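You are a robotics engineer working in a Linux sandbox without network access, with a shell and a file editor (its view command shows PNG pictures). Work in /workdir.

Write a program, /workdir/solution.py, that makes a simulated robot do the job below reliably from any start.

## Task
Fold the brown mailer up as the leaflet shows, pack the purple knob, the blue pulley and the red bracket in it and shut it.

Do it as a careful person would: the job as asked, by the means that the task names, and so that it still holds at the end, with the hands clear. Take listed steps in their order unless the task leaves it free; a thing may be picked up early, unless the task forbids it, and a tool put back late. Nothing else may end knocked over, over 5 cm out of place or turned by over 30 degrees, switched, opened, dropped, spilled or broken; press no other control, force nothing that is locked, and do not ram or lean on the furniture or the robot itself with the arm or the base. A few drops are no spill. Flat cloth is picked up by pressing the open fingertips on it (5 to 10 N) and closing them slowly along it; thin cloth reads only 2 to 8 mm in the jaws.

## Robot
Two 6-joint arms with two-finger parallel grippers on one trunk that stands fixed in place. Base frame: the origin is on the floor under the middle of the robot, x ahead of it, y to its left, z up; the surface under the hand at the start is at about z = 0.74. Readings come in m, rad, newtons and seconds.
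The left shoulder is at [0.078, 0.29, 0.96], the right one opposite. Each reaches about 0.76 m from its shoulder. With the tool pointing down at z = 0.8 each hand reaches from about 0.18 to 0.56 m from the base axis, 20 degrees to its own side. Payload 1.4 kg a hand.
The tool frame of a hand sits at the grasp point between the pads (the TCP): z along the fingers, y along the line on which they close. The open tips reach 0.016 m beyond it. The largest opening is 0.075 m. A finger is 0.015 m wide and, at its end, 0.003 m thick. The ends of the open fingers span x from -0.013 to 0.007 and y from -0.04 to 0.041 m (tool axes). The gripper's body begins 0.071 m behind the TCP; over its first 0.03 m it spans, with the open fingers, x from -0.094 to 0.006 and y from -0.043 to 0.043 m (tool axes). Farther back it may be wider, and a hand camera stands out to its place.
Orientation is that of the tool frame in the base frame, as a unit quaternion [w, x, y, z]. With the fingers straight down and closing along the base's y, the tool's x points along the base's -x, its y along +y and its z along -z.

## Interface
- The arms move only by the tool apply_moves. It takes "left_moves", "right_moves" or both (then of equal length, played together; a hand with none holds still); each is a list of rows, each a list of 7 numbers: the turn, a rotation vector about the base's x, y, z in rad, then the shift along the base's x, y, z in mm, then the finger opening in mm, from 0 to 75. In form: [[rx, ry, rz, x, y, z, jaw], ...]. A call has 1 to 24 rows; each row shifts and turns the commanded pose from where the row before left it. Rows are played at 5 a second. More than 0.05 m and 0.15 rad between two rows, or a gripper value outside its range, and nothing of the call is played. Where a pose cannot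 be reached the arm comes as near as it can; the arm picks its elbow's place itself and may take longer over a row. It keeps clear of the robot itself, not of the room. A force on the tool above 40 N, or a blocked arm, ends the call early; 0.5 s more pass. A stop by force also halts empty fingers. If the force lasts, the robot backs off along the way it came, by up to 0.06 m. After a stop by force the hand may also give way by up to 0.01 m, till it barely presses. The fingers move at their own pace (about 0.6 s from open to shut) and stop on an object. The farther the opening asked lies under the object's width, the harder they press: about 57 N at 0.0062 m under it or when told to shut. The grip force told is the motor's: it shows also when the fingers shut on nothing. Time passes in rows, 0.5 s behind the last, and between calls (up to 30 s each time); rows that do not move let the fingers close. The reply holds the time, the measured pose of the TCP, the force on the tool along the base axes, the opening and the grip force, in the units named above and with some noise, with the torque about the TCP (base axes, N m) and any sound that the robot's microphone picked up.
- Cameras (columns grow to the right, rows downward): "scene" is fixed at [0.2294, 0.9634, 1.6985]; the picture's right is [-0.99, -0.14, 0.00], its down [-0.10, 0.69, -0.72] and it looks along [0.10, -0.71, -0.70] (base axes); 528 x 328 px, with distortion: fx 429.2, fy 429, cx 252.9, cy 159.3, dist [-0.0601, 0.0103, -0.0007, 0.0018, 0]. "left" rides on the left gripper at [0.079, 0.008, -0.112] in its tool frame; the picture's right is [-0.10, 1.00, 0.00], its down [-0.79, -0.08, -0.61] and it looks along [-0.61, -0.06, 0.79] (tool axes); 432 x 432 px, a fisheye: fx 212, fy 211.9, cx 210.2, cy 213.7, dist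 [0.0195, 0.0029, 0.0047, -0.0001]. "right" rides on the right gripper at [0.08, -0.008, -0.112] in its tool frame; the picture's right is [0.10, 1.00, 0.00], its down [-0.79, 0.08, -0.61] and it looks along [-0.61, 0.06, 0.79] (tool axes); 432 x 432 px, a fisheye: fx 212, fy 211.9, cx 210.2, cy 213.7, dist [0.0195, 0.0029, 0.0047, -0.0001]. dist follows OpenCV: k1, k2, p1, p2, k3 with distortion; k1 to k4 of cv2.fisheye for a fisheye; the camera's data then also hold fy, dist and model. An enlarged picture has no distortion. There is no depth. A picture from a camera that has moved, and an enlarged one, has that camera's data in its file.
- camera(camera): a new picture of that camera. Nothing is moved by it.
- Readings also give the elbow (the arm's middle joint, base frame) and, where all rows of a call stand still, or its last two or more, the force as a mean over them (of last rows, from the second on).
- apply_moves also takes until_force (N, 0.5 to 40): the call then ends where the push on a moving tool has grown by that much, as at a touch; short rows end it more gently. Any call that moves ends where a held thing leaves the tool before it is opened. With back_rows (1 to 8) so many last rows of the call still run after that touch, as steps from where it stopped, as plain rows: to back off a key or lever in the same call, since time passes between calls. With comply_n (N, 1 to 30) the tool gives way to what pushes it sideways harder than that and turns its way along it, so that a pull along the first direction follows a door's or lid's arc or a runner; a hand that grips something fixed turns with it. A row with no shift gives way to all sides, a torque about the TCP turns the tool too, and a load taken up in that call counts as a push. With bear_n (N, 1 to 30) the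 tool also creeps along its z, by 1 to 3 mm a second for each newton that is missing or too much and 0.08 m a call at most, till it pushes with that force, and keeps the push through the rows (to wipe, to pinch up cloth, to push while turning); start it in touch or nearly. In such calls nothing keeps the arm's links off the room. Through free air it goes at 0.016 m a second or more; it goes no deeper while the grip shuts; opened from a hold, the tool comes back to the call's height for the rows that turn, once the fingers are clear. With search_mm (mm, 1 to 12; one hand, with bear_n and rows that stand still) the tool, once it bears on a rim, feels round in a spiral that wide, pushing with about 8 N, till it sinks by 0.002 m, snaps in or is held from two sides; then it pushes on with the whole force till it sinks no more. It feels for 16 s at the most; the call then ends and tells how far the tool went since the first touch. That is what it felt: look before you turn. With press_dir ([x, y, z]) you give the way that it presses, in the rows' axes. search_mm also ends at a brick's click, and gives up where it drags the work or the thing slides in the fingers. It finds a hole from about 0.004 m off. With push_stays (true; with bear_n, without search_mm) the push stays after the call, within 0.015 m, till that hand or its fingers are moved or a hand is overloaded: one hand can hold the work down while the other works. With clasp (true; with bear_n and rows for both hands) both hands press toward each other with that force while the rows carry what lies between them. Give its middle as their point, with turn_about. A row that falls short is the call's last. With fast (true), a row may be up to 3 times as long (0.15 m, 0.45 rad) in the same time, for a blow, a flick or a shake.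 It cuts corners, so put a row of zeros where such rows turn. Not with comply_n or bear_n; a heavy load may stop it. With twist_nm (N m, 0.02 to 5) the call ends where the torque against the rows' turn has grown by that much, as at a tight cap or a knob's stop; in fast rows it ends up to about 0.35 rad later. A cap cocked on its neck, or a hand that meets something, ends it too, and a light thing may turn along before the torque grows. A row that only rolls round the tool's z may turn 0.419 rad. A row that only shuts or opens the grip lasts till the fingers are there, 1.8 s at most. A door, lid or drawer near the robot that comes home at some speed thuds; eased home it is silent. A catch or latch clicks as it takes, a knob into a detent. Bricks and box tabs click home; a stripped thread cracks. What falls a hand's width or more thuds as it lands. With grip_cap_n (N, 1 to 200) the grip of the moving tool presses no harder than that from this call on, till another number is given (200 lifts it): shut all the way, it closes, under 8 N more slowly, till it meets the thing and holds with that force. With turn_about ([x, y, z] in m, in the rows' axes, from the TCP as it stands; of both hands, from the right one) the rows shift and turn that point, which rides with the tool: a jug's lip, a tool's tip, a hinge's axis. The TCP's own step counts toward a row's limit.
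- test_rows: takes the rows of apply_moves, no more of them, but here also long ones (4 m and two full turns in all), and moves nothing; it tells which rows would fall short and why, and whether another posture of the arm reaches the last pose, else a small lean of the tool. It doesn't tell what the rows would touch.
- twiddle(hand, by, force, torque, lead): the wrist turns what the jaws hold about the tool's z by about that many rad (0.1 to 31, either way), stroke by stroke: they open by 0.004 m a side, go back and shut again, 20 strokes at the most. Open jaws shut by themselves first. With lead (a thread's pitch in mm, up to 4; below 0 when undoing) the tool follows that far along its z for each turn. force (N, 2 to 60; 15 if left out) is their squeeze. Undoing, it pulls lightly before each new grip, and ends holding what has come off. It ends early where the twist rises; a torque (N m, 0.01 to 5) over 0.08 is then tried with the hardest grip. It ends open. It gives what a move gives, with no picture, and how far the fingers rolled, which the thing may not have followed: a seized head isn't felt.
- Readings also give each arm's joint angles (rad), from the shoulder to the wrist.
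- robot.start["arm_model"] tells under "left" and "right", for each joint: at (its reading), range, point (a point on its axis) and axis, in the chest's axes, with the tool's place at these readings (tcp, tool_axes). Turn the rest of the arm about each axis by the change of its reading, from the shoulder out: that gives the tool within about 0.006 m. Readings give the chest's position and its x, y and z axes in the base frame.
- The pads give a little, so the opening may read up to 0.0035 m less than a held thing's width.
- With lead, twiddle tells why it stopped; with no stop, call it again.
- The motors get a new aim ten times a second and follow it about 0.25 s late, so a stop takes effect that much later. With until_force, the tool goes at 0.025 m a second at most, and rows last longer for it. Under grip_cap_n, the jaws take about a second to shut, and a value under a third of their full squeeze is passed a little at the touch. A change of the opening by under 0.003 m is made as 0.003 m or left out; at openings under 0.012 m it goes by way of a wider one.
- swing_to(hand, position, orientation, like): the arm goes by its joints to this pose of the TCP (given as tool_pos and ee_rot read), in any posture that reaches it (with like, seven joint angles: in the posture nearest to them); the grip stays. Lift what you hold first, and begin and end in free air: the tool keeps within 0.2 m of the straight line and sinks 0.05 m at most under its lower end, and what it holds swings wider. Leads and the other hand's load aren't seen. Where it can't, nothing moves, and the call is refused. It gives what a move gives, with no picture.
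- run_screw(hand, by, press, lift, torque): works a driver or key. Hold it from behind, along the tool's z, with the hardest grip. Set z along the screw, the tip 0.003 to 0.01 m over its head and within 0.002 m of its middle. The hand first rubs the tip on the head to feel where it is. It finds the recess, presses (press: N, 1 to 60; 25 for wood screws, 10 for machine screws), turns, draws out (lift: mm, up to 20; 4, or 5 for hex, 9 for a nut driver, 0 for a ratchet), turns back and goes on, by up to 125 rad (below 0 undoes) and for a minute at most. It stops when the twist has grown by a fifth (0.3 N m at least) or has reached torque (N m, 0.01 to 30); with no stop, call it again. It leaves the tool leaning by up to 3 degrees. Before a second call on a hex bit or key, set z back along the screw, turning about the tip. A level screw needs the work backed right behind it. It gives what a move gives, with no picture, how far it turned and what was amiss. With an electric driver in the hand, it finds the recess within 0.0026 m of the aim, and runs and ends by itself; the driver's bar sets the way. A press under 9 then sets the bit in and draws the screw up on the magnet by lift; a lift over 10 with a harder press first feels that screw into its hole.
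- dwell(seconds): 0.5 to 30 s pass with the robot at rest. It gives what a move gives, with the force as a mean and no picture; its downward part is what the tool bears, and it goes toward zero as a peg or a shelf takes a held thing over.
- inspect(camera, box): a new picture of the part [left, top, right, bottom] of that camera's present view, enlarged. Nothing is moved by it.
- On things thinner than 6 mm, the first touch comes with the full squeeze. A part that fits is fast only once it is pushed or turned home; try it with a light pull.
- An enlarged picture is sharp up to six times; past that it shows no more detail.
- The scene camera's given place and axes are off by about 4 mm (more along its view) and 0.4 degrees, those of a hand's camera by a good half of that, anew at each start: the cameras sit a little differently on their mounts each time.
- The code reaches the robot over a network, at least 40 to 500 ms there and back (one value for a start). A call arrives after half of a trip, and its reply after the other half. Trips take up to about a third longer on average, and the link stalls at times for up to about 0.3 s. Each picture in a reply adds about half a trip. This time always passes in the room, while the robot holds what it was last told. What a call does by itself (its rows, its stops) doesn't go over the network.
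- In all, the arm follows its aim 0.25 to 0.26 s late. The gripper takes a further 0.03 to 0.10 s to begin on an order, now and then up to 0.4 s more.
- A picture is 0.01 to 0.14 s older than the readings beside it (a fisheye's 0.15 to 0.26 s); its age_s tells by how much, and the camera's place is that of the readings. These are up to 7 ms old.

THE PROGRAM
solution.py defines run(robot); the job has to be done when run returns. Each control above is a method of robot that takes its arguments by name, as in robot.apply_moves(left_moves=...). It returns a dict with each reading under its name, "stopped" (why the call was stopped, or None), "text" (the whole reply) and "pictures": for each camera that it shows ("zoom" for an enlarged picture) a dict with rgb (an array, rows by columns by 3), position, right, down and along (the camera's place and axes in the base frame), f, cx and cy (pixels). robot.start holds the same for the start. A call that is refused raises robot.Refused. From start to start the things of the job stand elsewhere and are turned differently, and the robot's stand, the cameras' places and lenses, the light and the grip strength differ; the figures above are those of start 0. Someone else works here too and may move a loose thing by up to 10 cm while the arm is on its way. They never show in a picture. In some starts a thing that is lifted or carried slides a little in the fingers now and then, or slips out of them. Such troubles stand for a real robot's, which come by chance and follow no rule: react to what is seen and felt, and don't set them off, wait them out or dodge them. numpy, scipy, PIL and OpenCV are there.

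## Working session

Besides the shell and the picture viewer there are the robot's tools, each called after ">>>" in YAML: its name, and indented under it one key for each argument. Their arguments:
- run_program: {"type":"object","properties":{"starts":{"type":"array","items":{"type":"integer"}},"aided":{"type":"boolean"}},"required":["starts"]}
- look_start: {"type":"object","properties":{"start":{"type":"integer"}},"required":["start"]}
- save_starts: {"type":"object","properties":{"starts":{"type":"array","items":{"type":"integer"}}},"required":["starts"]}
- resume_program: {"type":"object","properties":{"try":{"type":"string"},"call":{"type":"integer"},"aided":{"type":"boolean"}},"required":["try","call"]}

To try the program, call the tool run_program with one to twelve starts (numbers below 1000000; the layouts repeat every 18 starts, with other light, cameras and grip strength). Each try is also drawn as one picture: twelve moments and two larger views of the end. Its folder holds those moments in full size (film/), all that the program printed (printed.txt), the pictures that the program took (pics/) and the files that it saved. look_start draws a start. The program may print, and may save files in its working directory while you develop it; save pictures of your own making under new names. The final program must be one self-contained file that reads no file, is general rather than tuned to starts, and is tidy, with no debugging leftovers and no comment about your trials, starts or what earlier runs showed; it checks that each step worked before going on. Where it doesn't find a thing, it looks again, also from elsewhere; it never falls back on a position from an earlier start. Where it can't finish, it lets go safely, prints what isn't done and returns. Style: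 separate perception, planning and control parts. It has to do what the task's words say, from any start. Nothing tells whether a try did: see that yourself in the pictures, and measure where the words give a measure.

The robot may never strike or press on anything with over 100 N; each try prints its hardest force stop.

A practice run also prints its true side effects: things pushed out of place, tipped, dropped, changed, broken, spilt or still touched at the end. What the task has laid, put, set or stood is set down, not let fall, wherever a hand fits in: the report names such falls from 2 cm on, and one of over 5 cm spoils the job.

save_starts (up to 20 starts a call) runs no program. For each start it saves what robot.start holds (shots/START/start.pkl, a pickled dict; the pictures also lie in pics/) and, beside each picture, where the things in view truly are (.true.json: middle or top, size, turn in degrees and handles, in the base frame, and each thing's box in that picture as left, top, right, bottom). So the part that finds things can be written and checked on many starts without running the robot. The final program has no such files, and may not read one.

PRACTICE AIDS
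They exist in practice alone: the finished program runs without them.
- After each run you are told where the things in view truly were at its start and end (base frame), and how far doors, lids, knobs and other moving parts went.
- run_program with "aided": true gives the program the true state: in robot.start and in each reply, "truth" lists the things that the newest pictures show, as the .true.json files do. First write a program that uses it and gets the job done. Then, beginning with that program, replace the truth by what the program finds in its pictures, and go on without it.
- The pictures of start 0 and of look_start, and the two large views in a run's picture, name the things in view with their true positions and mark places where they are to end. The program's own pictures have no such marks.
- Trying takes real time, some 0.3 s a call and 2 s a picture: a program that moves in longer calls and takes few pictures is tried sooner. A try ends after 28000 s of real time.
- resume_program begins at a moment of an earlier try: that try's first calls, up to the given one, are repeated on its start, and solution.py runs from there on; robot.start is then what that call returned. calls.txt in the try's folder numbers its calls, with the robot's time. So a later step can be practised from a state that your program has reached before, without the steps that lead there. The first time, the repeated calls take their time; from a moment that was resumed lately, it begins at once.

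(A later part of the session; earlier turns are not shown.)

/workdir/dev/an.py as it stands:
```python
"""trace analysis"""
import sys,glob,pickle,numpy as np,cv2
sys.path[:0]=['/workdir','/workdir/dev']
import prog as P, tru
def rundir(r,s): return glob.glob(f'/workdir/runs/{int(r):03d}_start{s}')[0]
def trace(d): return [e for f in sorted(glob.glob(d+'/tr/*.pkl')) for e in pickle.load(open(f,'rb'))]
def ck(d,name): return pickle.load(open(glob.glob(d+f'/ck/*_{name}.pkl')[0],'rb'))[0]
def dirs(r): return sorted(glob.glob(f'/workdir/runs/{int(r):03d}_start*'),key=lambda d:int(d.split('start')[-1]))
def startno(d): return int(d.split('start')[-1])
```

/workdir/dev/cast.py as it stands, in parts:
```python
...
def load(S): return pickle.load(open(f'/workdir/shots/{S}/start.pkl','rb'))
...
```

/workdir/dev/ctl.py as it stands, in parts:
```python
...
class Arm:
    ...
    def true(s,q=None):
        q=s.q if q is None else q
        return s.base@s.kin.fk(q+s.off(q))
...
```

View /workdir/view/a.png

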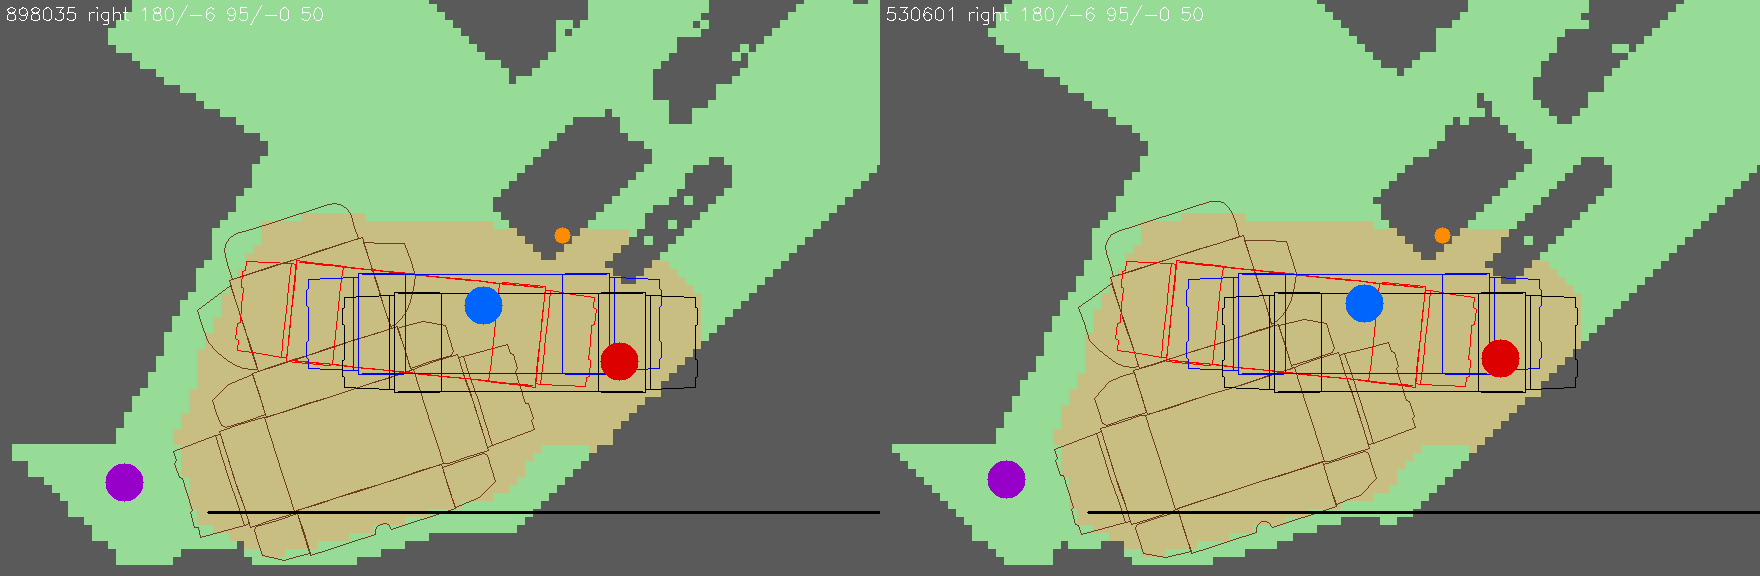

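```bash
cd /workdir && cat > dev/moved.py <<'E'
"""when did other things move: moved.py RUN [START]"""
import sys,glob,numpy as np; sys.path.insert(0,'/workdir/dev')
import an; P=an.P
for d in ([an.rundir(sys.argv[1],sys.argv[2])] if len(sys.argv)>2 else sorted(glob.glob(f'/workdir/runs/{int(sys.argv[1]):03d}_*'))):
    last={}; o=[]
    for e in an.trace(d):
        for t in e.get('truth') or []:
            n=t['name']
            if 'mailer' in n or n in('purple knob','blue pulley','red bracket'): continue
            p=1000*np.array(t.get('middle') or t.get('top'))
            if n in last and np.linalg.norm(p-last[n])>1.5: o.append(f"{e['call']} {e.get('tag','cam')} {n} {np.round(last[n])}->{np.round(p)}")
            if n not in last or np.linalg.norm(p-last[n])>1.5: last[n]=p
    print(d.split('/')[-1],*o,sep='\n   ')
E
python3 dev/moved.py 73; python3 dev/pt.py 73 898035 200 330 feR,beR 2>&1 | cut -c1-200 | grep -v "test_rows" | head -70
```

```text
200 271s fold_front:1707 T(409,157,-38) d[26,3,-2,-6,5,-16] B75/70 wR-8/-0 feR0 be-33/-24 beR-25 |L e-2,1,-1 r19 w46.2 |R e3,-6,-9 r2 w2.1
201 271s LOOK fold_front:1711 T(409,157,-38) d[8,-2,0,0,-1,0] wR-8/-1 feR0 be-33/-25 beR-25 fit 113 0.98
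203 274s fork_front:1739 T(409,157,-38) d[8,-2,0,0,-1,0] feR0 beR-25 |L e0,-3,-6 r30 w46.2 |R e6,-4,-9 r2 w2.1
204 274s LOOK fork_front:1740 T(409,157,-38) d[2,-2,1,0,-1,0] wR-8/-1 feR0 be-33/-25 beR-25 fit 153 0.95
206 277s fork_front:1743 T(409,157,-38) d[2,-2,1,0,-1,0] feR0 beR-25 |L e1,-1,-3 r20 w46.2 |R e6,-5,-9 r2 w2.1
208 279s fork_front:1744 T(413,149,-39) d[3,-9,7,-4,14,-3] F-7/14 B98/84 feR0 beR-25 |L e2,-4,11 r16 w2.8 |R e7,-6,-10 r4 w2.1
210 284s fold_front:1721 T(409,176,-10) d[14,-2,7,-4,0,-4] F86/90 B86 wR-3 o4/0 fe-5/0 feR0 beR-25 |L e13,2,2 r5 w2.3 |R e4,6,14 r3 w2.1
212 286s fold_front:1722 T(409,177,-10) d[14,-1,6,-4,0,-4] wR-16/0 feR0 beR-25 |L e12,3,1 r4 w2.3 |R e5,6,13 r3 w2.1
214 288s fold_front:1723 T(410,177,-9) d[15,-1,6,-3,0,-3] wR-4/0 feR0 be-25 beR-25 |L e12,3,1 r4 w2.3 |R e1,-5,-3 r2 w29.9
   # 214 STEP folding the front wall True
214 288s folding the front wall T(410,177,-9) d[15,-1,6,-3,0,-3] feR0 beR-25
216 290s hold_mailer:1928 T(410,177,-9) d[15,-1,6,-3,0,-3] feR0 beR-25 |L e12,3,1 r4 w2.3 |R e-1,-3,-3 r2 w29.9
217 290s LOOK hold_mailer:1928 T(410,177,-9) d[4,-11,6,-3,0,0] feR0 beR-25 fit 177 0.88
219 292s hold_mailer:1933 T(412,179,-10) d[6,-10,4,-2,0,-1] feR0 beR-25 |L e2,1,-2 r1 w2.3
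221 297s fold_ear:1797 T(412,179,-10) d[6,-9,4,-2,0,-1] fe-1 feR0 beR-25 |L e2,1,-2 r1 w2.3 |R e-1,-5,-5 r2 w0.0
223 300s fold_ear:1799 T(413,180,-9) d[7,-8,4,-2,0,0] feR163/0 beR-25 |L e3,2,-2 r1 w2.3 |R e-3,-4,-3 r2 w0.0
226 305s fold_ear:1806 T(413,180,-9) d[7,-8,3,-2,0,0] feR91 beR-25 |L e3,2,-2 r1 w2.3 |R e1,-6,-5 r2 w0.0
228 309s fold_ear:1797 T(413,180,-9) d[7,-8,3,-2,0,0] B81 feR91 beR-77/-28 |L e3,2,-2 r1 w2.3 |R e-2,-5,-4 r2 w0.0
230 314s fold_ear:1799 T(413,180,-9) d[7,-8,3,-2,0,0] feR91 beR-37/-28 |L e3,2,-2 r1 w2.3 |R e10,-2,3 r7 w0.0
233 324s fold_ear:1806 T(413,180,-9) d[7,-8,3,-1,0,0] feR91 beR-37/90 |L e3,2,-2 r2 w2.3 |R e-1,-1,-3 r4 w0.0
235 329s fold_ears:1822 T(413,181,-9) d[7,-7,2,-1,0,0] o1 feR91 beR-37/90 |L e3,2,-2 r2 w2.3 |R e0,-4,-4 r2 w0.0
236 329s LOOK fold_ears:1822 T(413,181,-9) d[6,-7,2,-1,0,0] feR91 beR-37 fit 178 0.94
240 337s fold_ear:1797 T(413,181,-9) d[6,-7,2,-1,0,0] feR91 beR-80/-37 |L e3,3,-2 r2 w2.3 |R e3,-15,-2 r4 w0.0
242 342s fold_ear:1799 T(413,181,-9) d[6,-7,2,-1,0,0] feR91 beR-41/-37 |L e3,3,-2 r2 w2.3 |R e9,-3,4 r7 w0.0
245 351s fold_ear:1806 T(413,181,-9) d[6,-7,2,-1,0,0] feR91 beR-41/90 |L e3,3,-2 r2 w2.3 |R e1,-3,-2 r4 w0.0
247 357s fold_ears:1822 T(413,181,-9) d[6,-7,2,-1,0,0] feR91 beR-41/90 |L e3,3,-2 r2 w2.3 |R e0,-2,-1 r2 w0.0
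248 357s LOOK fold_ears:1822 T(413,181,-9) d[7,-7,2,-1,0,0] feR91 beR-41 fit 183 0.90
252 364s fold_ear:1797 T(421,191,-4) d[13,4,7,-1,-4,5] F91 B44/80 feR91 beR-29/-41 |L e4,6,-2 r3 w2.5 |R e-9,-11,3 r4 w0.0
254 369s fold_ear:1799 T(416,188,-7) d[9,1,1,-1,0,2] F87 B76/80 feR91 beR-32/-41 |L e3,6,-2 r2 w2.3 |R e9,-3,3 r7 w0.0
257 379s fold_ear:1806 T(416,188,-7) d[9,1,1,0,0,2] feR91 beR-33/90 |L e3,6,-3 r2 w2.3 |R e2,-3,-2 r4 w0.0
259 384s fold_ears:1822 T(416,188,-8) d[8,1,1,0,0,2] B79/68 feR91 be-19/-26 beR-33/90 |L e3,6,-3 r2 w2.3 |R e1,-4,-1 r2 w0.0
260 384s LOOK fold_ears:1822 T(416,188,-8) d[7,-7,1,0,0,0] feR91 be-19/-25 beR-33 fit 183 0.93
   # 260 SETBACK Setback('the right ears do not stay in')
262 387s withdraw:1454 T(416,188,-8) d[7,-7,1,0,0,0] feR91 beR-33 |R e-3,-4,-2 r2 w29.9
264 389s withdraw:1454 T(428,184,-9) d[19,-9,2,-1,0,-2] F51/88 feR91 beR-33 |L e-2,2,0 r0 w30.4
266 391s take_stock:1471 T(428,184,-9) d[19,-10,1,-1,0,-2] feR91 beR-31 |L e-3,2,-1 r1 w30.4 |R e0,-3,-2 r2 w29.9
268 391s LOOK take_stock:1471 T(428,184,-9) d[6,-5,1,-1,0,0] feR91/87 beR-31 fit 309 0.95
270 396s hold_mailer:1928 T(428,184,-9) d[6,-5,1,-1,0,0] feR91/87 beR-31 |R e0,-4,-3 r2 w29.9
271 396s LOOK hold_mailer:1928 T(428,184,-9) d[3,-5,1,-1,0,0] feR91/87 beR-31 fit 151 0.96
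273 401s take_front_wall:1989 T(428,184,-9) d[3,-5,2,-1,0,0] feR91/87 beR-31 |L e-1,2,1 r0 w40.3
275 403s take_front_wall:1990 T(428,184,-9) d[3,-5,2,-1,0,0] feR91/87 beR-31 |L e-3,3,-2 r1 w2.5
277 405s hold_mailer:1933 T(428,184,-9) d[3,-5,1,-1,0,0] F86 B82 feR91/87 beR-31 |L e1,0,-1 r1 w2.5
281 413s fold_ear:1797 T(428,185,-9) d[3,-4,1,0,0,0] feR91/87 beR-32 |L e1,0,-1 r1 w2.5 |R e6,-14,-2 r3 w0.0
283 417s fold_ear:1799 T(429,185,-9) d[4,-4,0,0,0,0] B75/80 feR91/87 beR161/-30 |L e1,0,-1 r1 w2.5 |R e6,-2,0 r6 w0.0
286 427s fold_ear:1806 T(429,185,-9) d[4,-4,0,0,0,0] feR91/87 beR95/90 |L e1,0,-1 r1 w2.5 |R e4,-3,-3 r3 w0.0
288 432s fold_ears:1822 T(429,185,-9) d[4,-4,0,0,0,0] feR91/87 beR95/90 |L e1,0,-1 r1 w2.5 |R e1,-1,-2 r2 w0.0
289 432s LOOK fold_ears:1822 T(429,185,-9) d[6,-5,0,0,0,0] feR91/87 beR95/90 fit 190 0.92
291 437s lift_flap:1845 T(423,188,-10) d[-5,-3,-1,1,-1,0] F64 B78/74 feR91/87 be-14/-20 beR95/90 |L e1,2,2 r1 w2.5 |R e-1,-5,-6 r2 w0.0
293 438s lift_flap:1846 T(423,188,-10) d[-5,-3,-1,1,-1,0] feR91/87 beR95/90 |L e1,2,2 r1 w2.5 |R e-2,-6,-5 r2 w0.0
295 440s lift_flap:1847 T(427,185,-9) d[4,-5,0,0,0,0] F89 oR18/28 tR8/0 iR7/0 feR91/87 be-19 beR95/90 |L e0,-1,0 r0 w2.5 |R e-2,-5,-6 r2 w0.0
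297 442s lift_flap:1848 T(427,185,-9) d[5,-5,0,0,0,0] oR36/46 feR91/87 beR95/90 |L e0,-1,0 r0 w2.5 |R e-1,-2,-3 r3 w0.0
299 446s lift_flap:1849 T(427,185,-9) d[5,-5,0,0,0,0] oR14/18 tR1 iR1 feR91/87 beR95/90 |L e0,-1,0 r0 w2.5 |R e2,-1,1 r2 w0.0
301 449s lift_flap:1850 T(427,185,-9) d[5,-5,0,0,0,0] feR91/87 beR95/90 |L e0,-1,0 r0 w2.5 |R e2,-1,-1 r2 w0.0
302 449s LOOK lift_flap:1850 T(427,185,-9) d[6,-4,0,0,0,0] feR91/87 beR95/90 fit 203 0.94
306 456s nudge_back:1949 T(427,185,-9) d[6,-4,0,0,0,0] feR91/87 beR95/90 |L e0,-1,0 r0 w2.5 |R e0,-2,-1 r2 w0.0
308 459s nudge_back:1950 T(427,185,-9) d[6,-4,0,0,0,0] B92/85 feR91/87 beR95/90 |L e0,-1,0 r0 w2.5 |R e-11,-1,-6 r4 w0.0
310 461s nudge_back:1951 T(427,185,-9) d[6,-4,0,0,0,0] feR91/87 beR95/90 |L e0,-1,0 r0 w2.5 |R e0,-5,-3 r2 w0.0
312 464s square_walls:1958 T(427,185,-9) d[6,-4,0,0,0,0] feR91/87 beR95/90 |L e0,-1,0 r0 w2.5 |R e0,-2,-5 r2 w0.0
313 464s LOOK square_walls:1958 T(427,185,-9) d[5,-2,0,0,0,0] feR91/87 beR95/90 fit 196 0.93
315 470s raise_straight_flap:1856 T(427,185,-9) d[5,-2,0,0,0,0] oR19 feR91/87 beR95/90 |L e0,-1,0 r0 w2.5 |R e-4,-4,-6 r3 w0.0
317 474s raise_straight_flap:1857 T(428,185,-9) d[5,-2,0,0,0,0] oR82/90 tR7/0 iR6/0 feR91/87 beR95/90 |L e0,-1,0 r0 w2.5 |R e-1,-1,-1 r2 w0.0
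319 476s raise_straight_flap:1859 T(427,185,-9) d[5,-2,0,0,0,0] oR87/90 tR85/90 iR12/0 feR91/87 beR95/90 |L e0,-1,0 r0 w2.5 |R e-2,-2,-5 r3 w64.9
321 479s roll:1880 T(428,185,-9) d[5,-2,0,0,0,0] tR98/90 iR48/60 feR90 beR90 |L e0,-1,0 r0 w2.5 |R e1,2,5 r3 w30.6
324 491s seat_tabs:1888 T(428,185,-9) d[6,-2,0,0,0,0] iR60 feR90 beR90 |L e0,-1,0 r0 w2.5 |R e-2,-1,-3 r3 w33.6
326 492s seat_tabs:1889 T(427,185,-9) d[5,-3,1,0,-1,-1] oR90 tR75 iR106 feR90 beR90 |L e1,-1,0 r0 w2.5 |R e1,2,-4 r3 w9.0
328 494s seat_tabs:1893 T(427,185,-9) d[5,-3,0,0,0,-1] feR90 beR90 |L e1,-1,0 r0 w2.5 |R e-1,1,-2 r3 w9.7
330 496s seat_tabs:1893 T(427,185,-9) d[5,-3,0,0,0,-1] feR90 beR90 |L e1,-1,0 r0 w2.5 |R e-1,1,-2 r3 w9.7Traceback (most recent call last):
  File "/workdir/dev/moved.py", line 10, in <module>
    p=1000*np.array(t.get('middle') or t.get('top'))
      ~~~~^~~~~~~~~~~~~~~~~~~~~~~~~~~~~~~~~~~~~~~~~~
TypeError: unsupported operand type(s) for *: 'int' and 'NoneType'
```

```bash
cd /workdir && sed -n 250,480p src/7_steps.py
```

```text
        lean = np.interp(outer, [30, 60, 90], [50, 45, 30]) if lean is None else lean
        tool, jaw = curl_pose(outer, top, inner, lean, jaw, gap)
        normal = panel_pose("inner", {"outer": outer, "top": top, "inner": inner})[:3, 2]
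        return self.bench.reach(self.hand).pose(tool, jaw, force * normal, step)

    def astride(self, v, z, jaw, push=NO_PUSH, step=30):
        return self.bench.reach(self.hand).tip((-22, v, z), attitude(0, -24), jaw, push=push, step=step)

    def lift_flap(self):
        """The helper lifts the flap's edge off the table and lowers it onto a finger, which bends it up for good."""
        bench, hand, helper = self.bench, self.hand, self.helper
        if self.angle("outer") > 10:
            return
        before, (lifting, lifted, resting) = bench.box, self.lifting()
        under, curls = self.low(205, 5, 10), [self.curl(outer) for outer in (16, 21, 26, 30)]
        bench.move({hand: [self.low(215, 100), self.low(245, 45), self.low(238, 5)], helper: lifting}, pose=lifted.pose, **lifted.folds)
        bench.move({hand: [under]})
        bench.move({hand: curls, helper: lifting[-2::-1] + [resting]}, pose=before.pose, **{**before.folds, hand.own("outer"): 28})
        bench.move({hand: [self.curl(36, force=1), self.curl(46, force=1)]}, wait=3, **hand.own_folds(outer=46))
        bench.move({hand: [self.curl(30), self.curl(12), self.low(245, 10), self.low(250, 70)]}, **hand.own_folds(outer=18))
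        bench.look_out([hand])
        if self.angle("outer") < 8:
            raise Setback(f"the {hand.name} flap stays flat")

    def raise_straight_flap(self):
        bench, hand = self.bench, self.hand
        bench.move({hand: [self.low(230, 130), self.low(245, 30), self.low(235, 5), self.low(205, 5, 10), self.curl(25)]})
        bench.move({hand: [self.curl(outer, force=1) for outer in (40, 52, 64, 77, 90)]}, **hand.own_folds(outer=90))
        self.clicks_before_rolling = bench.driver.clicks
        bench.move({hand: [self.curl(90, 20, lean=28, force=2.5), self.curl(90, 45, lean=25, jaw=25, force=3),
                           self.curl(90, 68, lean=23, jaw=50, gap=20, force=3), self.curl(90, 90, lean=20, jaw=60, gap=10, force=3)]},
                   **hand.own_folds(top=90))

    def raise_curled_flap(self):
        """A flap that has been rolled before stays curled; the outer finger pushes it upright from the side."""
        reach = self.bench.reach(self.hand)
        upright = reach.tip((-22, 100, 34), attitude(0, -24, 35), 74, 1, (0, -3, 0), 8)
        self.bench.move({self.hand: [reach.beside(upright, (-10, 130, 60)), reach.beside(upright, (0, 110, 0)),
                                     reach.beside(upright, (0, 40, 0), 14), upright]}, wait=2, **self.hand.own_folds(outer=90))

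    def roll(self):
        """Turns the inner wall down, and waits for the crease of the wall's top to lose some of its spring."""
        bench, hand, curled = self.bench, self.hand, self.clicks_before_rolling is not None
        if curled:
            self.raise_curled_flap()
        else:
            self.raise_straight_flap()
        inward = bench.reach(hand).vector((0, -3 if curled else 0, 0))
        aims = [self.curl(90, 90, inner, lean, jaw, gap, force, 5) for inner, lean, jaw, gap, force
                in ((15, 15, 60, 3, 3), (32, 9, 50, 0, 3), (47, 3, 40, 0, 2), (62, 0, 30, 0, 1))]
        bench.move({hand: [aim.but(push=aim.push + inward) for aim in aims]}, **hand.own_folds(top=90, inner=60))
        if hand.is_caught():
            raise Setback(f"the {hand.name} inner wall does not turn down")
        bench.driver.dwell(9)

    def seat_tabs(self):
        """A hard pinch brings the tabs over their slots; as it eases they slide down into them."""
        bench, hand = self.bench, self.hand
        bench.move({hand: [self.astride(82.7, 22, 34), self.astride(82.7, 3, 34, step=6), self.astride(82.7, 3, 34, down(6))]}, wait=1)
        bench.move({hand: [self.astride(82.7, 5, 34), self.astride(87.7, 6, 20), self.astride(WALL_V, 7, 0)]}, wait=3,
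                   **hand.own_folds(top=75, inner=105, front_ear=90, back_ear=90))
        pinched = hand.width
        for grip in (3.5, 2):
            bench.move({hand: [self.astride(WALL_V, 3, 0, down(6))]}, wait=4, grip=grip)
        bench.move({hand: [self.astride(WALL_V, 5, 30)]}, wait=1, grip=bench.driver.grip)
        bench.move({hand: [self.astride(WALL_V, 73, 30)]})
        if not DOUBLE_WALL[0] < pinched < DOUBLE_WALL[1]:
            raise Setback(f"the {hand.name} inner wall did not go down: the jaws closed to {pinched:.1f} mm")

    def press_top(self, u):
        reach, turn = self.bench.reach(self.hand), attitude(-65, -18, 8)
        above = reach.tip((u - 5, 93, 82), turn)
        self.bench.move({self.hand: [above, reach.tip((u, 93, 62), turn, step=6), reach.tip((u, 93, 61), turn, push=down(19))]}, wait=5)
        self.bench.move({self.hand: [reach.tip((u, 93, 62), turn), above]})

    def lock(self):
        """Seats the tabs and presses on the wall's top, till both have clicked into their slots."""
        bench, hand = self.bench, self.hand
        for u in (-5, -5, -30, 12, -5):
            self.seat_tabs()
            self.press_top(u)
            if bench.driver.clicks >= self.clicks_before_rolling + 2:
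                bench.settle(**hand.own_folds(outer=90, top=81, inner=98, front_ear=90, back_ear=90))
                return
            bench.move({hand: [self.astride(88, 72, 44)]})
        raise Setback(f"the tabs of the {hand.name} wall did not click")


class FirstSideWall(SideWall):
    """The helper holds the front wall upright; the back wall has to stand by itself."""

    def __init__(self, bench, hand):
        super().__init__(bench, hand)
        self.grip = FrontGrip(self.helper)

    def hold_mailer(self):
        bench, helper = self.bench, self.helper
        bench.settle(lid=0)
        bench.look_out([self.hand])
        if not helper.hold:
            take_front_wall(bench, helper, FrontGrip.SPOT)
        bench.expect(front=self.grip.refit(bench.box.pose))
        front = 88 if self.angle("outer") < 10 else 90
        bench.move({helper: [self.grip.aim(bench.box.pose, front), self.grip.aim(bench.box.pose, front, down(12))]}, front=front)

    def lifting(self):
        """The helper's aims that lift the flap's edge, the mailer at their end and the aim that holds it down again."""
        pose = self.bench.box.pose
        self.grip.refit(pose)
        return ([self.grip.aim(shift(z=z) @ pose, 88, step=20) for z in (0, 18, 35, 50)], Box(pose @ tilt(24), {"front": 64}),
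                self.grip.aim(pose, 90, down(12)))

    def nudge_back(self, angle):
        bench, hand, reach = self.bench, self.hand, self.bench.reach(self.hand)

        def push(back, lid=0, force=0):
            return reach.pose(behind("lid", {"back": back, "lid": lid}, (195, 76), attitude(0, 0, 50)), push=(-force, 0, 0))

        first, last = push(bench.box["back"] - 9), push(77)
        bench.move({hand: [reach.tip((10, 210, 120), attitude(0, 0, 50)), reach.beside(first, (0, 90, 0)), first]})
        bench.move({hand: [push(angle - 6, 0, 1), push(angle, 3, 1.5)]}, wait=4, back=angle)
        bench.move({hand: [push(angle - 3), last, reach.beside(last, (0, 95, 0))]})

    def square_walls(self):
        """The flap clears the wing only while the back wall leans back a little, and the ear only while it leans no more."""
        angle = 85
        for _ in range(4):
            self.nudge_back(angle)
            self.bench.look_out([self.hand])
            if self.bench.box["back"] > 84.5:
                return
            angle += min(86.5 - self.bench.box["back"], 4)
        raise Setback("the back wall does not stay up")


class SecondSideWall(SideWall):
    """The helper holds the finished wall of the other side."""

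    def __init__(self, bench, hand, place):
        super().__init__(bench, hand)
        self.place = place

    def hold_mailer(self):
        slide_by_wall(self.bench, self.helper, self.place)

    def lifting(self):
        pose, holding = self.bench.box.pose, self.helper.aim
        hinge = transform(pose, (0, 98.3 * self.helper.side, CARD / 2))
        rolls = [turn_about(hinge, self.hand.side * pose[:3, 0], angle) for angle in (0, 3, 6, 9)]
        return [holding.eased().but(pose=roll @ holding.pose) for roll in rolls], Box(rolls[-1] @ pose), holding

    def square_walls(self):
        """The finished side holds them square."""


def take_front_wall(bench, hand, v):
    grip, pose, front = FrontGrip(hand, v), bench.box.pose, bench.box["front"]
    astride = grip.aim(pose, front, jaw=40)
    off = astride.backed_off(60, 30)
    bench.move({hand: [bench.reach(hand).beside(off, (0, 130, 40)), off, astride]})
    bench.move({hand: [astride.but(jaw=12), astride.but(jaw=0), astride.but(jaw=0), grip.aim(pose, front, down(10))]}, wait=2)
    bench.confirm_hold(hand, "front wall", ONE_CARD)


def take_side_wall(bench, hand):
    reach, turn = bench.reach(hand), attitude(0, -28)
    astride = reach.tip((-5, WALL_V, 24), turn, 40, step=14)
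    bench.move({hand: [reach.tip((-40, 110, 130), turn, 40), reach.tip((-25, WALL_V, 85), turn, 40), astride,
                       astride.but(jaw=15), reach.tip((-5, WALL_V, 24), turn)]}, wait=3)
    bench.confirm_hold(hand, "side wall", DOUBLE_WALL)


def slide_by_wall(bench, hand, place):
    """Slides the box by its finished wall on this hand's side, and keeps it pressed down there."""
    helper = bench.other(hand)
    if not hand.hold:
        bench.look_out([hand])
        take_side_wall(bench, hand)
    if helper.hold:
        bench.release(helper, 36, 60)
    start, grip = bench.box.pose, inverse(bench.box.pose) @ hand.aim.pose
    lookout = Reach(helper, start).pose(LOOKOUT, helper.aim.jaw, step=40)
    bench.move({helper: [lookout]})
    way = [shift(z=3) @ start, shift(z=3) @ place, place]
    bench.move({hand: [Aim(pose @ grip, step=16) for pose in way] + [Aim(place @ grip, push=down(10))],
                helper: [Reach(helper, place).pose(LOOKOUT, helper.aim.jaw, step=16)]}, pose=place)
    bench.look([helper])


class Porter:
    """Moves the parts: out of the way before the folding, and into the box after it."""

    GRIP_HEIGHT = 2

    def __init__(self, bench, layout):
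        self.bench, self.layout = bench, layout
        self.packed, self.carried = [], None

    def others(self, part):
        return [pose for name, pose in self.bench.parts.items() if name != part.name]

    def sight(self, part, hand, within):
        """Looks for a part round the place where it should be."""
        return find_part([self.bench.driver.picture(hand)], part, ONE_SIGHTING, self.bench.parts[part.name][:3, 3], within)

    def find_dropped(self):
        if self.carried:
            self.bench.parts[self.carried.name] = Survey(self.bench).search_part(self.carried)
            self.carried = None

    def choose_grasp(self, part, box):
        """The best grasp to which the robot finds the way clear, and that way down to where the hand looks."""
        bench, pose, refused = self.bench, self.bench.parts[part.name], []
        hand, room, place = self.layout.hand_for(pose), Room(bench.mat, self.others(part), box), pose[:3, 3]
        leans = Room.LEANS + ((-12,) if box is None else ())
        bench.come_forward(bench.other(hand))
        for _ in range(12):
            grasp = room.best_grasp(hand, place, grips_of(part, pose), leans, refused)[0]
            way = grasp.way_from(hand.aim, place, Room.HOVER, Room.OPENING, 40) + [grasp.aim(place, 70, Room.OPENING)]
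            if bench.driver.is_clear(hand, way + [grasp.aim(place, 0, Room.OPENING, step=20)]):
                return grasp, way
            refused.append(grasp)
        raise Setback(f"no hand gets at the {part.name}")

    def pick(self, part, box=None):
        """Takes the part from the table and returns the grasp."""
        bench = self.bench
        for _ in range(6):
            believed = bench.parts[part.name]
            grasp, way = self.choose_grasp(part, box)
            bench.move({grasp.hand: way}, wait=2)
```

```bash
cd /workdir && sed -i "s/p=1000\*np.array(t.get('middle') or t.get('top'))/q=[v for k,v in t.items() if k in('middle','top','position','center','pos')]\n            if not q: continue\n            p=1000*np.array(q[0])/" dev/moved.py && python3 - <<'E'
import json; print(json.load(open('/workdir/shots/898035/pics/000_scene.true.json'))[:1] if isinstance(json.load(open('/workdir/shots/898035/pics/000_scene.true.json')),list) else str(json.load(open('/workdir/shots/898035/pics/000_scene.true.json')))[:500])
E
cat runs/073_start768998/printed.txt; python3 dev/pt.py 73 768998 100 300 2>&1 | cut -c1-200 | grep -v "test_rows" | head -90
```

```text
{'time_s': 0.0, 'things': [{'name': 'brown mailer', 'centre': [0.252, 0.252, 0.741], 'size': [0.196, 0.123, 0.003], 'yaw': -72.0, 'tilt': 0, 'foot_top_z': [0.74, 0.743], 'box': [253, 142, 324, 200]}, {'name': 'purple knob', 'centre': [0.203, 0.532, 0.75], 'size': [0.044, 0.046, 0.02], 'yaw': 65.0, 'tilt': 0, 'foot_top_z': [0.74, 0.76], 'box': [328, 110, 344, 121]}, {'name': 'brown mailer inside', 'top': [0.256, 0.253, 0.743], 'size': [0.152, 0.096], 'yaw': -72.0}, {'name': 'blue pulley', 'centre
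While folding the front wall: the mailer is not to be made out
While folding the first side: the right ears do not stay in
While folding the first side: the right ears do not stay in
While folding the first side: the back wall does not stay up
While folding the first side: the back wall does not stay up
Not done: folding the first side; folding the second side; packing the parts; shutting the lid
t 676.2 calls 445 cpu 60
101 114s set_down:2096 T(334,-41,-17) d[-5,3,0,0,0,0] |L e-2,1,-2 r1 w52.4
   # 102 STEP making room True
102 114s making room T(334,-41,-17) d[-5,3,0,0,0,0]
104 116s pry_wing:1610 T(334,-41,-17) d[-5,3,0,0,0,0] |L e-4,1,-4 r1 w0.0 |R e-1,0,1 r0 w46.2
106 116s LOOK pry_wing:1612 T(334,-41,-17) d[-3,2,0,0,0,0] fit 192 0.87
108 120s pry_wing:1621 T(334,-41,-17) d[-3,2,0,0,0,0] |L e-5,4,-5 r1 w0.0 |R e-3,-2,-1 r1 w46.2
110 124s pry_wing:1626 T(334,-41,-17) d[-2,1,0,0,0,1] wR30/17 |L e-4,6,-5 r2 w0.0 |R e-3,-2,-2 r0 w46.2
114 131s pry_wing:1629 T(334,-42,-17) d[-2,1,0,0,0,1] wR35 |R e-1,0,0 r0 w2.0
118 138s bring_to_place:1644 T(335,-41,-17) d[-2,2,0,0,0,1] |L e-2,4,-2 r1 w0.0 |R e-1,0,0 r0 w2.0
120 142s bring_to_place:1649 T(336,-42,-17) d[-1,1,4,0,-3,1] F3/0 B83 L6 wR15/10 |R e8,-3,3 r2 w2.0
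123 153s bring_to_place:1651 T(336,-42,-17) d[0,1,0,0,0,1] B52 wR22 |R e3,-3,-4 r2 w2.0
125 156s bring_to_place:1652 T(336,-40,-17) d[-1,3,1,0,-1,0] L3 |L e1,-1,2 r0 w0.0 |R e2,-2,-3 r1 w2.0
127 159s bring_to_place:1656 T(392,-27,-0) d[-3,8,3,0,-2,0] |L e0,2,-1 r0 w0.0 |R e-1,0,-1 r1 w2.0
128 159s LOOK bring_to_place:1658 T(392,-27,-0) d[-3,5,1,0,0,1] wR20/14 fit 150 0.99
130 163s crease_back:1671 T(393,-27,-0) d[-3,4,1,0,0,1] L-0 |L e-2,7,-3 r1 w0.0 |R e-2,0,-3 r1 w2.0
132 165s crease_back:1672 T(393,-27,-0) d[-3,4,0,0,0,1] B91 L3 wR5 |R e3,-2,-4 r1 w2.0
134 168s crease_back:1673 T(392,-27,-0) d[-3,5,0,0,0,1] |L e0,1,0 r0 w0.0 |R e2,-2,-5 r1 w2.0
136 171s crease_back:1677 T(387,-23,-0) d[-9,8,0,0,0,1] B134 L-2 wR0 |L e-2,-1,0 r1 w0.0 |R e-2,1,-2 r0 w2.0
138 174s crease_back:1685 T(387,-23,-0) d[-9,8,0,0,0,0] |L e-1,2,-2 r0 w0.0 |R e-2,0,-2 r0 w2.0
140 176s crease_back:1687 T(386,-23,0) d[-10,8,0,0,0,1] B137 be-4/0 beR-4/0 |L e2,4,-5 r1 w0.0 |R e0,0,0 r0 w2.0
142 178s crease_back:1687 T(376,-19,2) d[-20,12,0,0,0,3] |L e-1,9,-10 r2 w0.0 |R e-3,2,2 r1 w2.0
144 180s crease_back:1687 T(376,-19,2) d[-20,12,0,0,0,3] B141 L2 be-10/0 beR-10/0 |L e0,9,-9 r2 w0.0 |R e-2,2,3 r1 w2.0
146 182s crease_back:1687 T(376,-19,2) d[-19,12,0,0,0,3] B144/147 be-16/0 beR-16/0 |L e0,11,-8 r3 w0.0 |R e0,2,6 r2 w2.0
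148 183s crease_back:1690 T(376,-19,3) d[-19,12,0,0,0,4] wR-19/0 |R e-1,3,5 r2 w2.0
151 195s crease_back:1692 T(376,-20,3) d[-20,11,0,0,0,4] B139/136 L-3 wR2 be-12/-24 beR-12/-24 |L e-4,3,-3 r1 w0.0 |R e-5,2,-2 r1 w2.0
153 198s crease_back:1695 T(385,-24,2) d[-10,7,4,2,-1,3] B88 L0/-3 |L e0,3,-2 r0 w0.0 |R e-1,-2,-1 r0 w2.0
155 200s crease_back:1697 T(386,-24,2) d[-10,7,4,2,-1,3] |L e-2,0,-1 r0 w0.0 |R e0,-2,-1 r0 w2.0
156 200s LOOK crease_back:1697 T(386,-24,2) d[-1,11,4,2,-1,1] fit 106 0.86
   # 156 STEP folding the back wall True
156 200s folding the back wall T(386,-24,2) d[-1,11,4,2,-1,1]
158 204s fold_front:1707 T(418,-39,-35) d[28,21,-2,-6,0,-18] B72 wR-11/3 |L e0,1,-1 r0 w46.2 |R e2,-2,-5 r1 w2.0
159 204s LOOK fold_front:1711 T(418,-39,-35) d[3,4,-5,-1,-2,-2] wR-11/3 fit 88 0.75
161 208s fork_front:1739 T(418,-39,-35) d[3,4,-5,-1,-2,-2] |L e-3,1,-6 r1 w46.2 |R e3,-1,-5 r1 w2.0
162 208s LOOK fork_front:1740 T(418,-39,-35) d[3,4,-5,-1,-2,-2] wR-11/3 fit 71 0.60
   # 162 SETBACK Setback('the mailer is not to be made out')
164 211s withdraw:1454 T(418,-39,-35) d[3,4,-5,-1,-2,-2] |L e-1,1,2 r0 w58.1
166 215s withdraw:1454 T(408,-38,-27) d[17,13,-116,7,-12,6] B69 wR-3/3 |R e0,0,-2 r0 w29.6
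168 219s come_forward:1462 T(408,-38,-27) d[17,13,-116,7,-12,6] |R e-2,-2,-1 r0 w29.6
170 222s take_stock:1471 T(408,-38,-27) d[17,13,-116,7,-12,6] |L e1,1,-3 r0 w58.1 |R e-1,0,-2 r0 w29.6
172 222s LOOK take_stock:1471 T(408,-38,-27) d[-4,4,0,0,0,0] fit 262 0.93
174 230s pinch_raised_wing:1637 T(405,-36,-28) d[-7,4,1,0,0,0] |R e-1,-1,-3 r0 w2.0
176 233s fold_front:1707 T(384,-75,-28) d[11,-25,-27,-21,1,-13] B73 wR-11/-1 |L e0,1,-1 r0 w46.2 |R e1,-2,-4 r1 w2.0
177 233s LOOK fold_front:1711 T(384,-75,-28) d[-4,1,-1,0,-2,0] wR-11/-1 fit 102 0.89
179 237s fork_front:1739 T(384,-75,-28) d[-4,1,-1,0,-2,0] |L e-3,2,-5 r4 w46.2 |R e1,-1,-4 r1 w2.0
180 237s LOOK fork_front:1740 T(384,-75,-28) d[-7,2,1,-1,-1,0] wR-11/-1 fit 91 0.78
182 239s fork_front:1743 T(384,-75,-28) d[-7,2,1,-1,-1,0] |L e1,2,-1 r0 w46.2 |R e1,-1,-4 r1 w2.0
184 241s fork_front:1744 T(394,-70,-29) d[-8,3,5,-1,5,-1] F6/14 B94/84 |L e2,0,8 r1 w2.0 |R e2,-1,-4 r1 w2.0
186 246s fold_front:1721 T(397,-32,1) d[2,3,15,-6,0,1] F88 B84 wR2/-1 t4/0 be-8 |L e3,1,3 r2 w2.0 |R e4,11,25 r6 w2.0
188 248s fold_front:1722 T(398,-32,1) d[3,3,13,-6,0,1] wR-8/0 |L e5,2,2 r2 w2.4 |R e3,10,22 r6 w2.0
190 250s fold_front:1723 T(397,-32,1) d[2,3,13,-6,0,1] wR-4/0 |L e5,3,2 r2 w2.0 |R e-1,-2,-2 r7 w29.9
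   # 190 STEP folding the front wall True
190 250s folding the front wall T(397,-32,1) d[2,3,13,-6,0,1]
192 253s hold_mailer:1928 T(397,-32,1) d[2,3,13,-6,0,1] |L e5,3,2 r2 w2.0 |R e0,-1,0 r0 w29.9
193 253s LOOK hold_mailer:1928 T(397,-32,1) d[-4,-20,13,-6,0,-1] fit 113 0.74
195 255s hold_mailer:1933 T(396,-31,-0) d[-5,-19,8,-4,0,-2] |L e0,2,-2 r1 w2.4
197 259s fold_ear:1797 T(396,-27,0) d[-5,-15,5,-3,0,-1] t1 |L e-1,4,-4 r2 w2.0 |R e-5,0,-2 r1 w0.0
199 263s fold_ear:1799 T(401,-23,1) d[0,-10,4,-2,0,0] F86 feR172/0 |L e2,7,-5 r3 w2.4 |R e-6,1,-2 r1 w0.0
202 267s fold_ear:1806 T(400,-23,1) d[-1,-11,4,-2,0,0] feR98/90 |L e2,7,-5 r3 w2.0 |R e1,2,3 r0 w0.0
204 272s fold_ear:1797 T(403,-20,3) d[2,-8,4,-2,0,1] B68/85 beR-40/-10 |L e2,8,-5 r3 w2.4 |R e-4,-3,2 r1 w0.0
206 276s fold_ear:1799 T(402,-20,2) d[2,-8,4,-2,0,1] beR-18/-10 |L e2,8,-5 r3 w2.4 |R e9,1,4 r2 w0.0
209 286s fold_ear:1806 T(402,-20,2) d[1,-8,3,-2,0,0] |L e2,8,-5 r3 w2.4 |R e1,0,1 r0 w0.0
211 291s fold_ears:1822 T(402,-20,2) d[1,-8,3,-2,0,0] |L e2,8,-5 r3 w2.0 |R e-1,0,1 r0 w0.0
212 291s LOOK fold_ears:1822 T(402,-20,2) d[-2,0,3,-2,0,0] feR97/90 beR-18/-23 fit 136 0.87
216 299s fold_ear:1797 T(404,-19,3) d[-1,1,3,-2,0,1] B78/68 beR-83/-23 |L e2,8,-5 r3 w2.4 |R e-1,-1,1 r1 w0.0
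218 303s fold_ear:1799 T(403,-19,2) d[-1,1,3,-2,0,0] beR-40/-23 |L e2,8,-5 r3 w2.4 |R e5,-1,1 r1 w0.0
221 312s fold_ear:1806 T(402,-19,2) d[-2,1,3,-2,0,0] |L e2,8,-5 r3 w2.4 |R e2,-1,2 r0 w0.0
223 318s fold_ears:1822 T(402,-19,2) d[-2,1,3,-2,0,0] |L e2,9,-5 r3 w2.0 |R e0,0,2 r0 w0.0
224 318s LOOK fold_ears:1822 T(402,-19,2) d[-3,0,3,-2,0,-1] feR97/90 fit 147 0.81
228 325s fold_ear:1797 T(403,-18,3) d[-2,1,3,-2,0,0] beR-104/-40 |L e3,9,-5 r3 w2.0 |R e4,-1,2 r3 w0.0
230 330s fold_ear:1799 T(403,-18,2) d[-3,1,2,-1,0,0] beR-51/-40 |L e2,9,-5 r3 w2.0 |R e8,1,2 r2 w0.0
233 340s fold_ear:1806 T(402,-18,2) d[-3,1,2,-1,0,-1] |L e2,9,-5 r3 w2.0 |R e2,-1,1 r0 w0.0
235 345s fold_ears:1822 T(402,-18,2) d[-3,1,2,-1,0,-1] |L e2,9,-5 r3 w2.0 |R e1,1,2 r0 w0.0
236 345s LOOK fold_ears:1822 T(402,-18,2) d[-4,-1,2,-1,0,-1] feR97/90 beR-51/-42 fit 143 0.83
   # 236 SETBACK Setback('the right ears do not stay in')
238 347s withdraw:1454 T(402,-18,2) d[-4,-1,2,-1,0,-1] |R e0,2,2 r0 w29.9
240 355s withdraw:1454 T(417,-19,2) d[11,-2,1,0,0,-1] F50/88 B81 |L e2,-1,-1 r0 w30.3
242 357s take_stock:1471 T(417,-19,2) d[11,-2,1,0,0,-1] |L e0,1,-1 r0 w30.3 |R e-1,0,-4 r1 w29.9
244 357s LOOK take_stock:1471 T(417,-19,2) d[-3,4,1,0,0,0] feR97/87 beR-51/-46 fit 296 0.95
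246 362s hold_mailer:1928 T(417,-19,2) d[-3,4,1,0,0,0] |R e1,0,-3 r1 w29.9
247 362s LOOK hold_mailer:1928 T(417,-19,2) d[-4,5,1,0,0,0] feR97/87 fit 153 0.91
249 367s take_front_wall:1989 T(417,-19,2) d[-4,5,1,0,0,0] |L e0,0,-1 r0 w40.5
251 369s take_front_wall:1990 T(417,-19,2) d[-4,5,1,0,0,0] |L e0,1,-3 r1 w2.0
253 372s hold_mailer:1933 T(417,-20,1) d[-4,4,1,0,0,-1] F86 |L e3,1,0 r1 w2.0
257 379s fold_ear:1797 T(421,-18,3) d[0,6,1,0,0,1] B83 beR-110/-47 |L e4,1,0 r1 w2.0 |R e3,-2,-3 r6 w0.0
259 384s fold_ear:1799 T(420,-18,2) d[-1,6,0,0,0,0] beR-56/-47 |L e4,1,0 r1 w2.0 |R e8,-1,3 r1 w0.0
262 393s fold_ear:1806 T(420,-18,2) d[-1,6,0,0,0,0] |L e4,2,0 r1 w2.0 |R e2,-1,0 r0 w0.0
264 398s fold_ears:1822 T(420,-18,2) d[-1,6,0,0,0,0] |L e4,2,0 r1 w2.0 |R e1,1,1 r1 w0.0
265 398s LOOK fold_ears:1822 T(420,-18,2) d[-2,3,0,0,0,0] feR97/87 fit 163 0.88
269 406s fold_ear:1797 T(438,-5,7) d[17,15,0,0,0,5] B36/83 beR-3/-52 |L e14,7,-1 r4 w2.4 |R e2,1,6 r5 w0.0
271 411s fold_ear:1799 T(437,-7,5) d[16,13,0,0,0,4] B58/83 beR-8/-52 |L e14,6,0 r4 w2.4 |R e8,1,5 r1 w0.0
```

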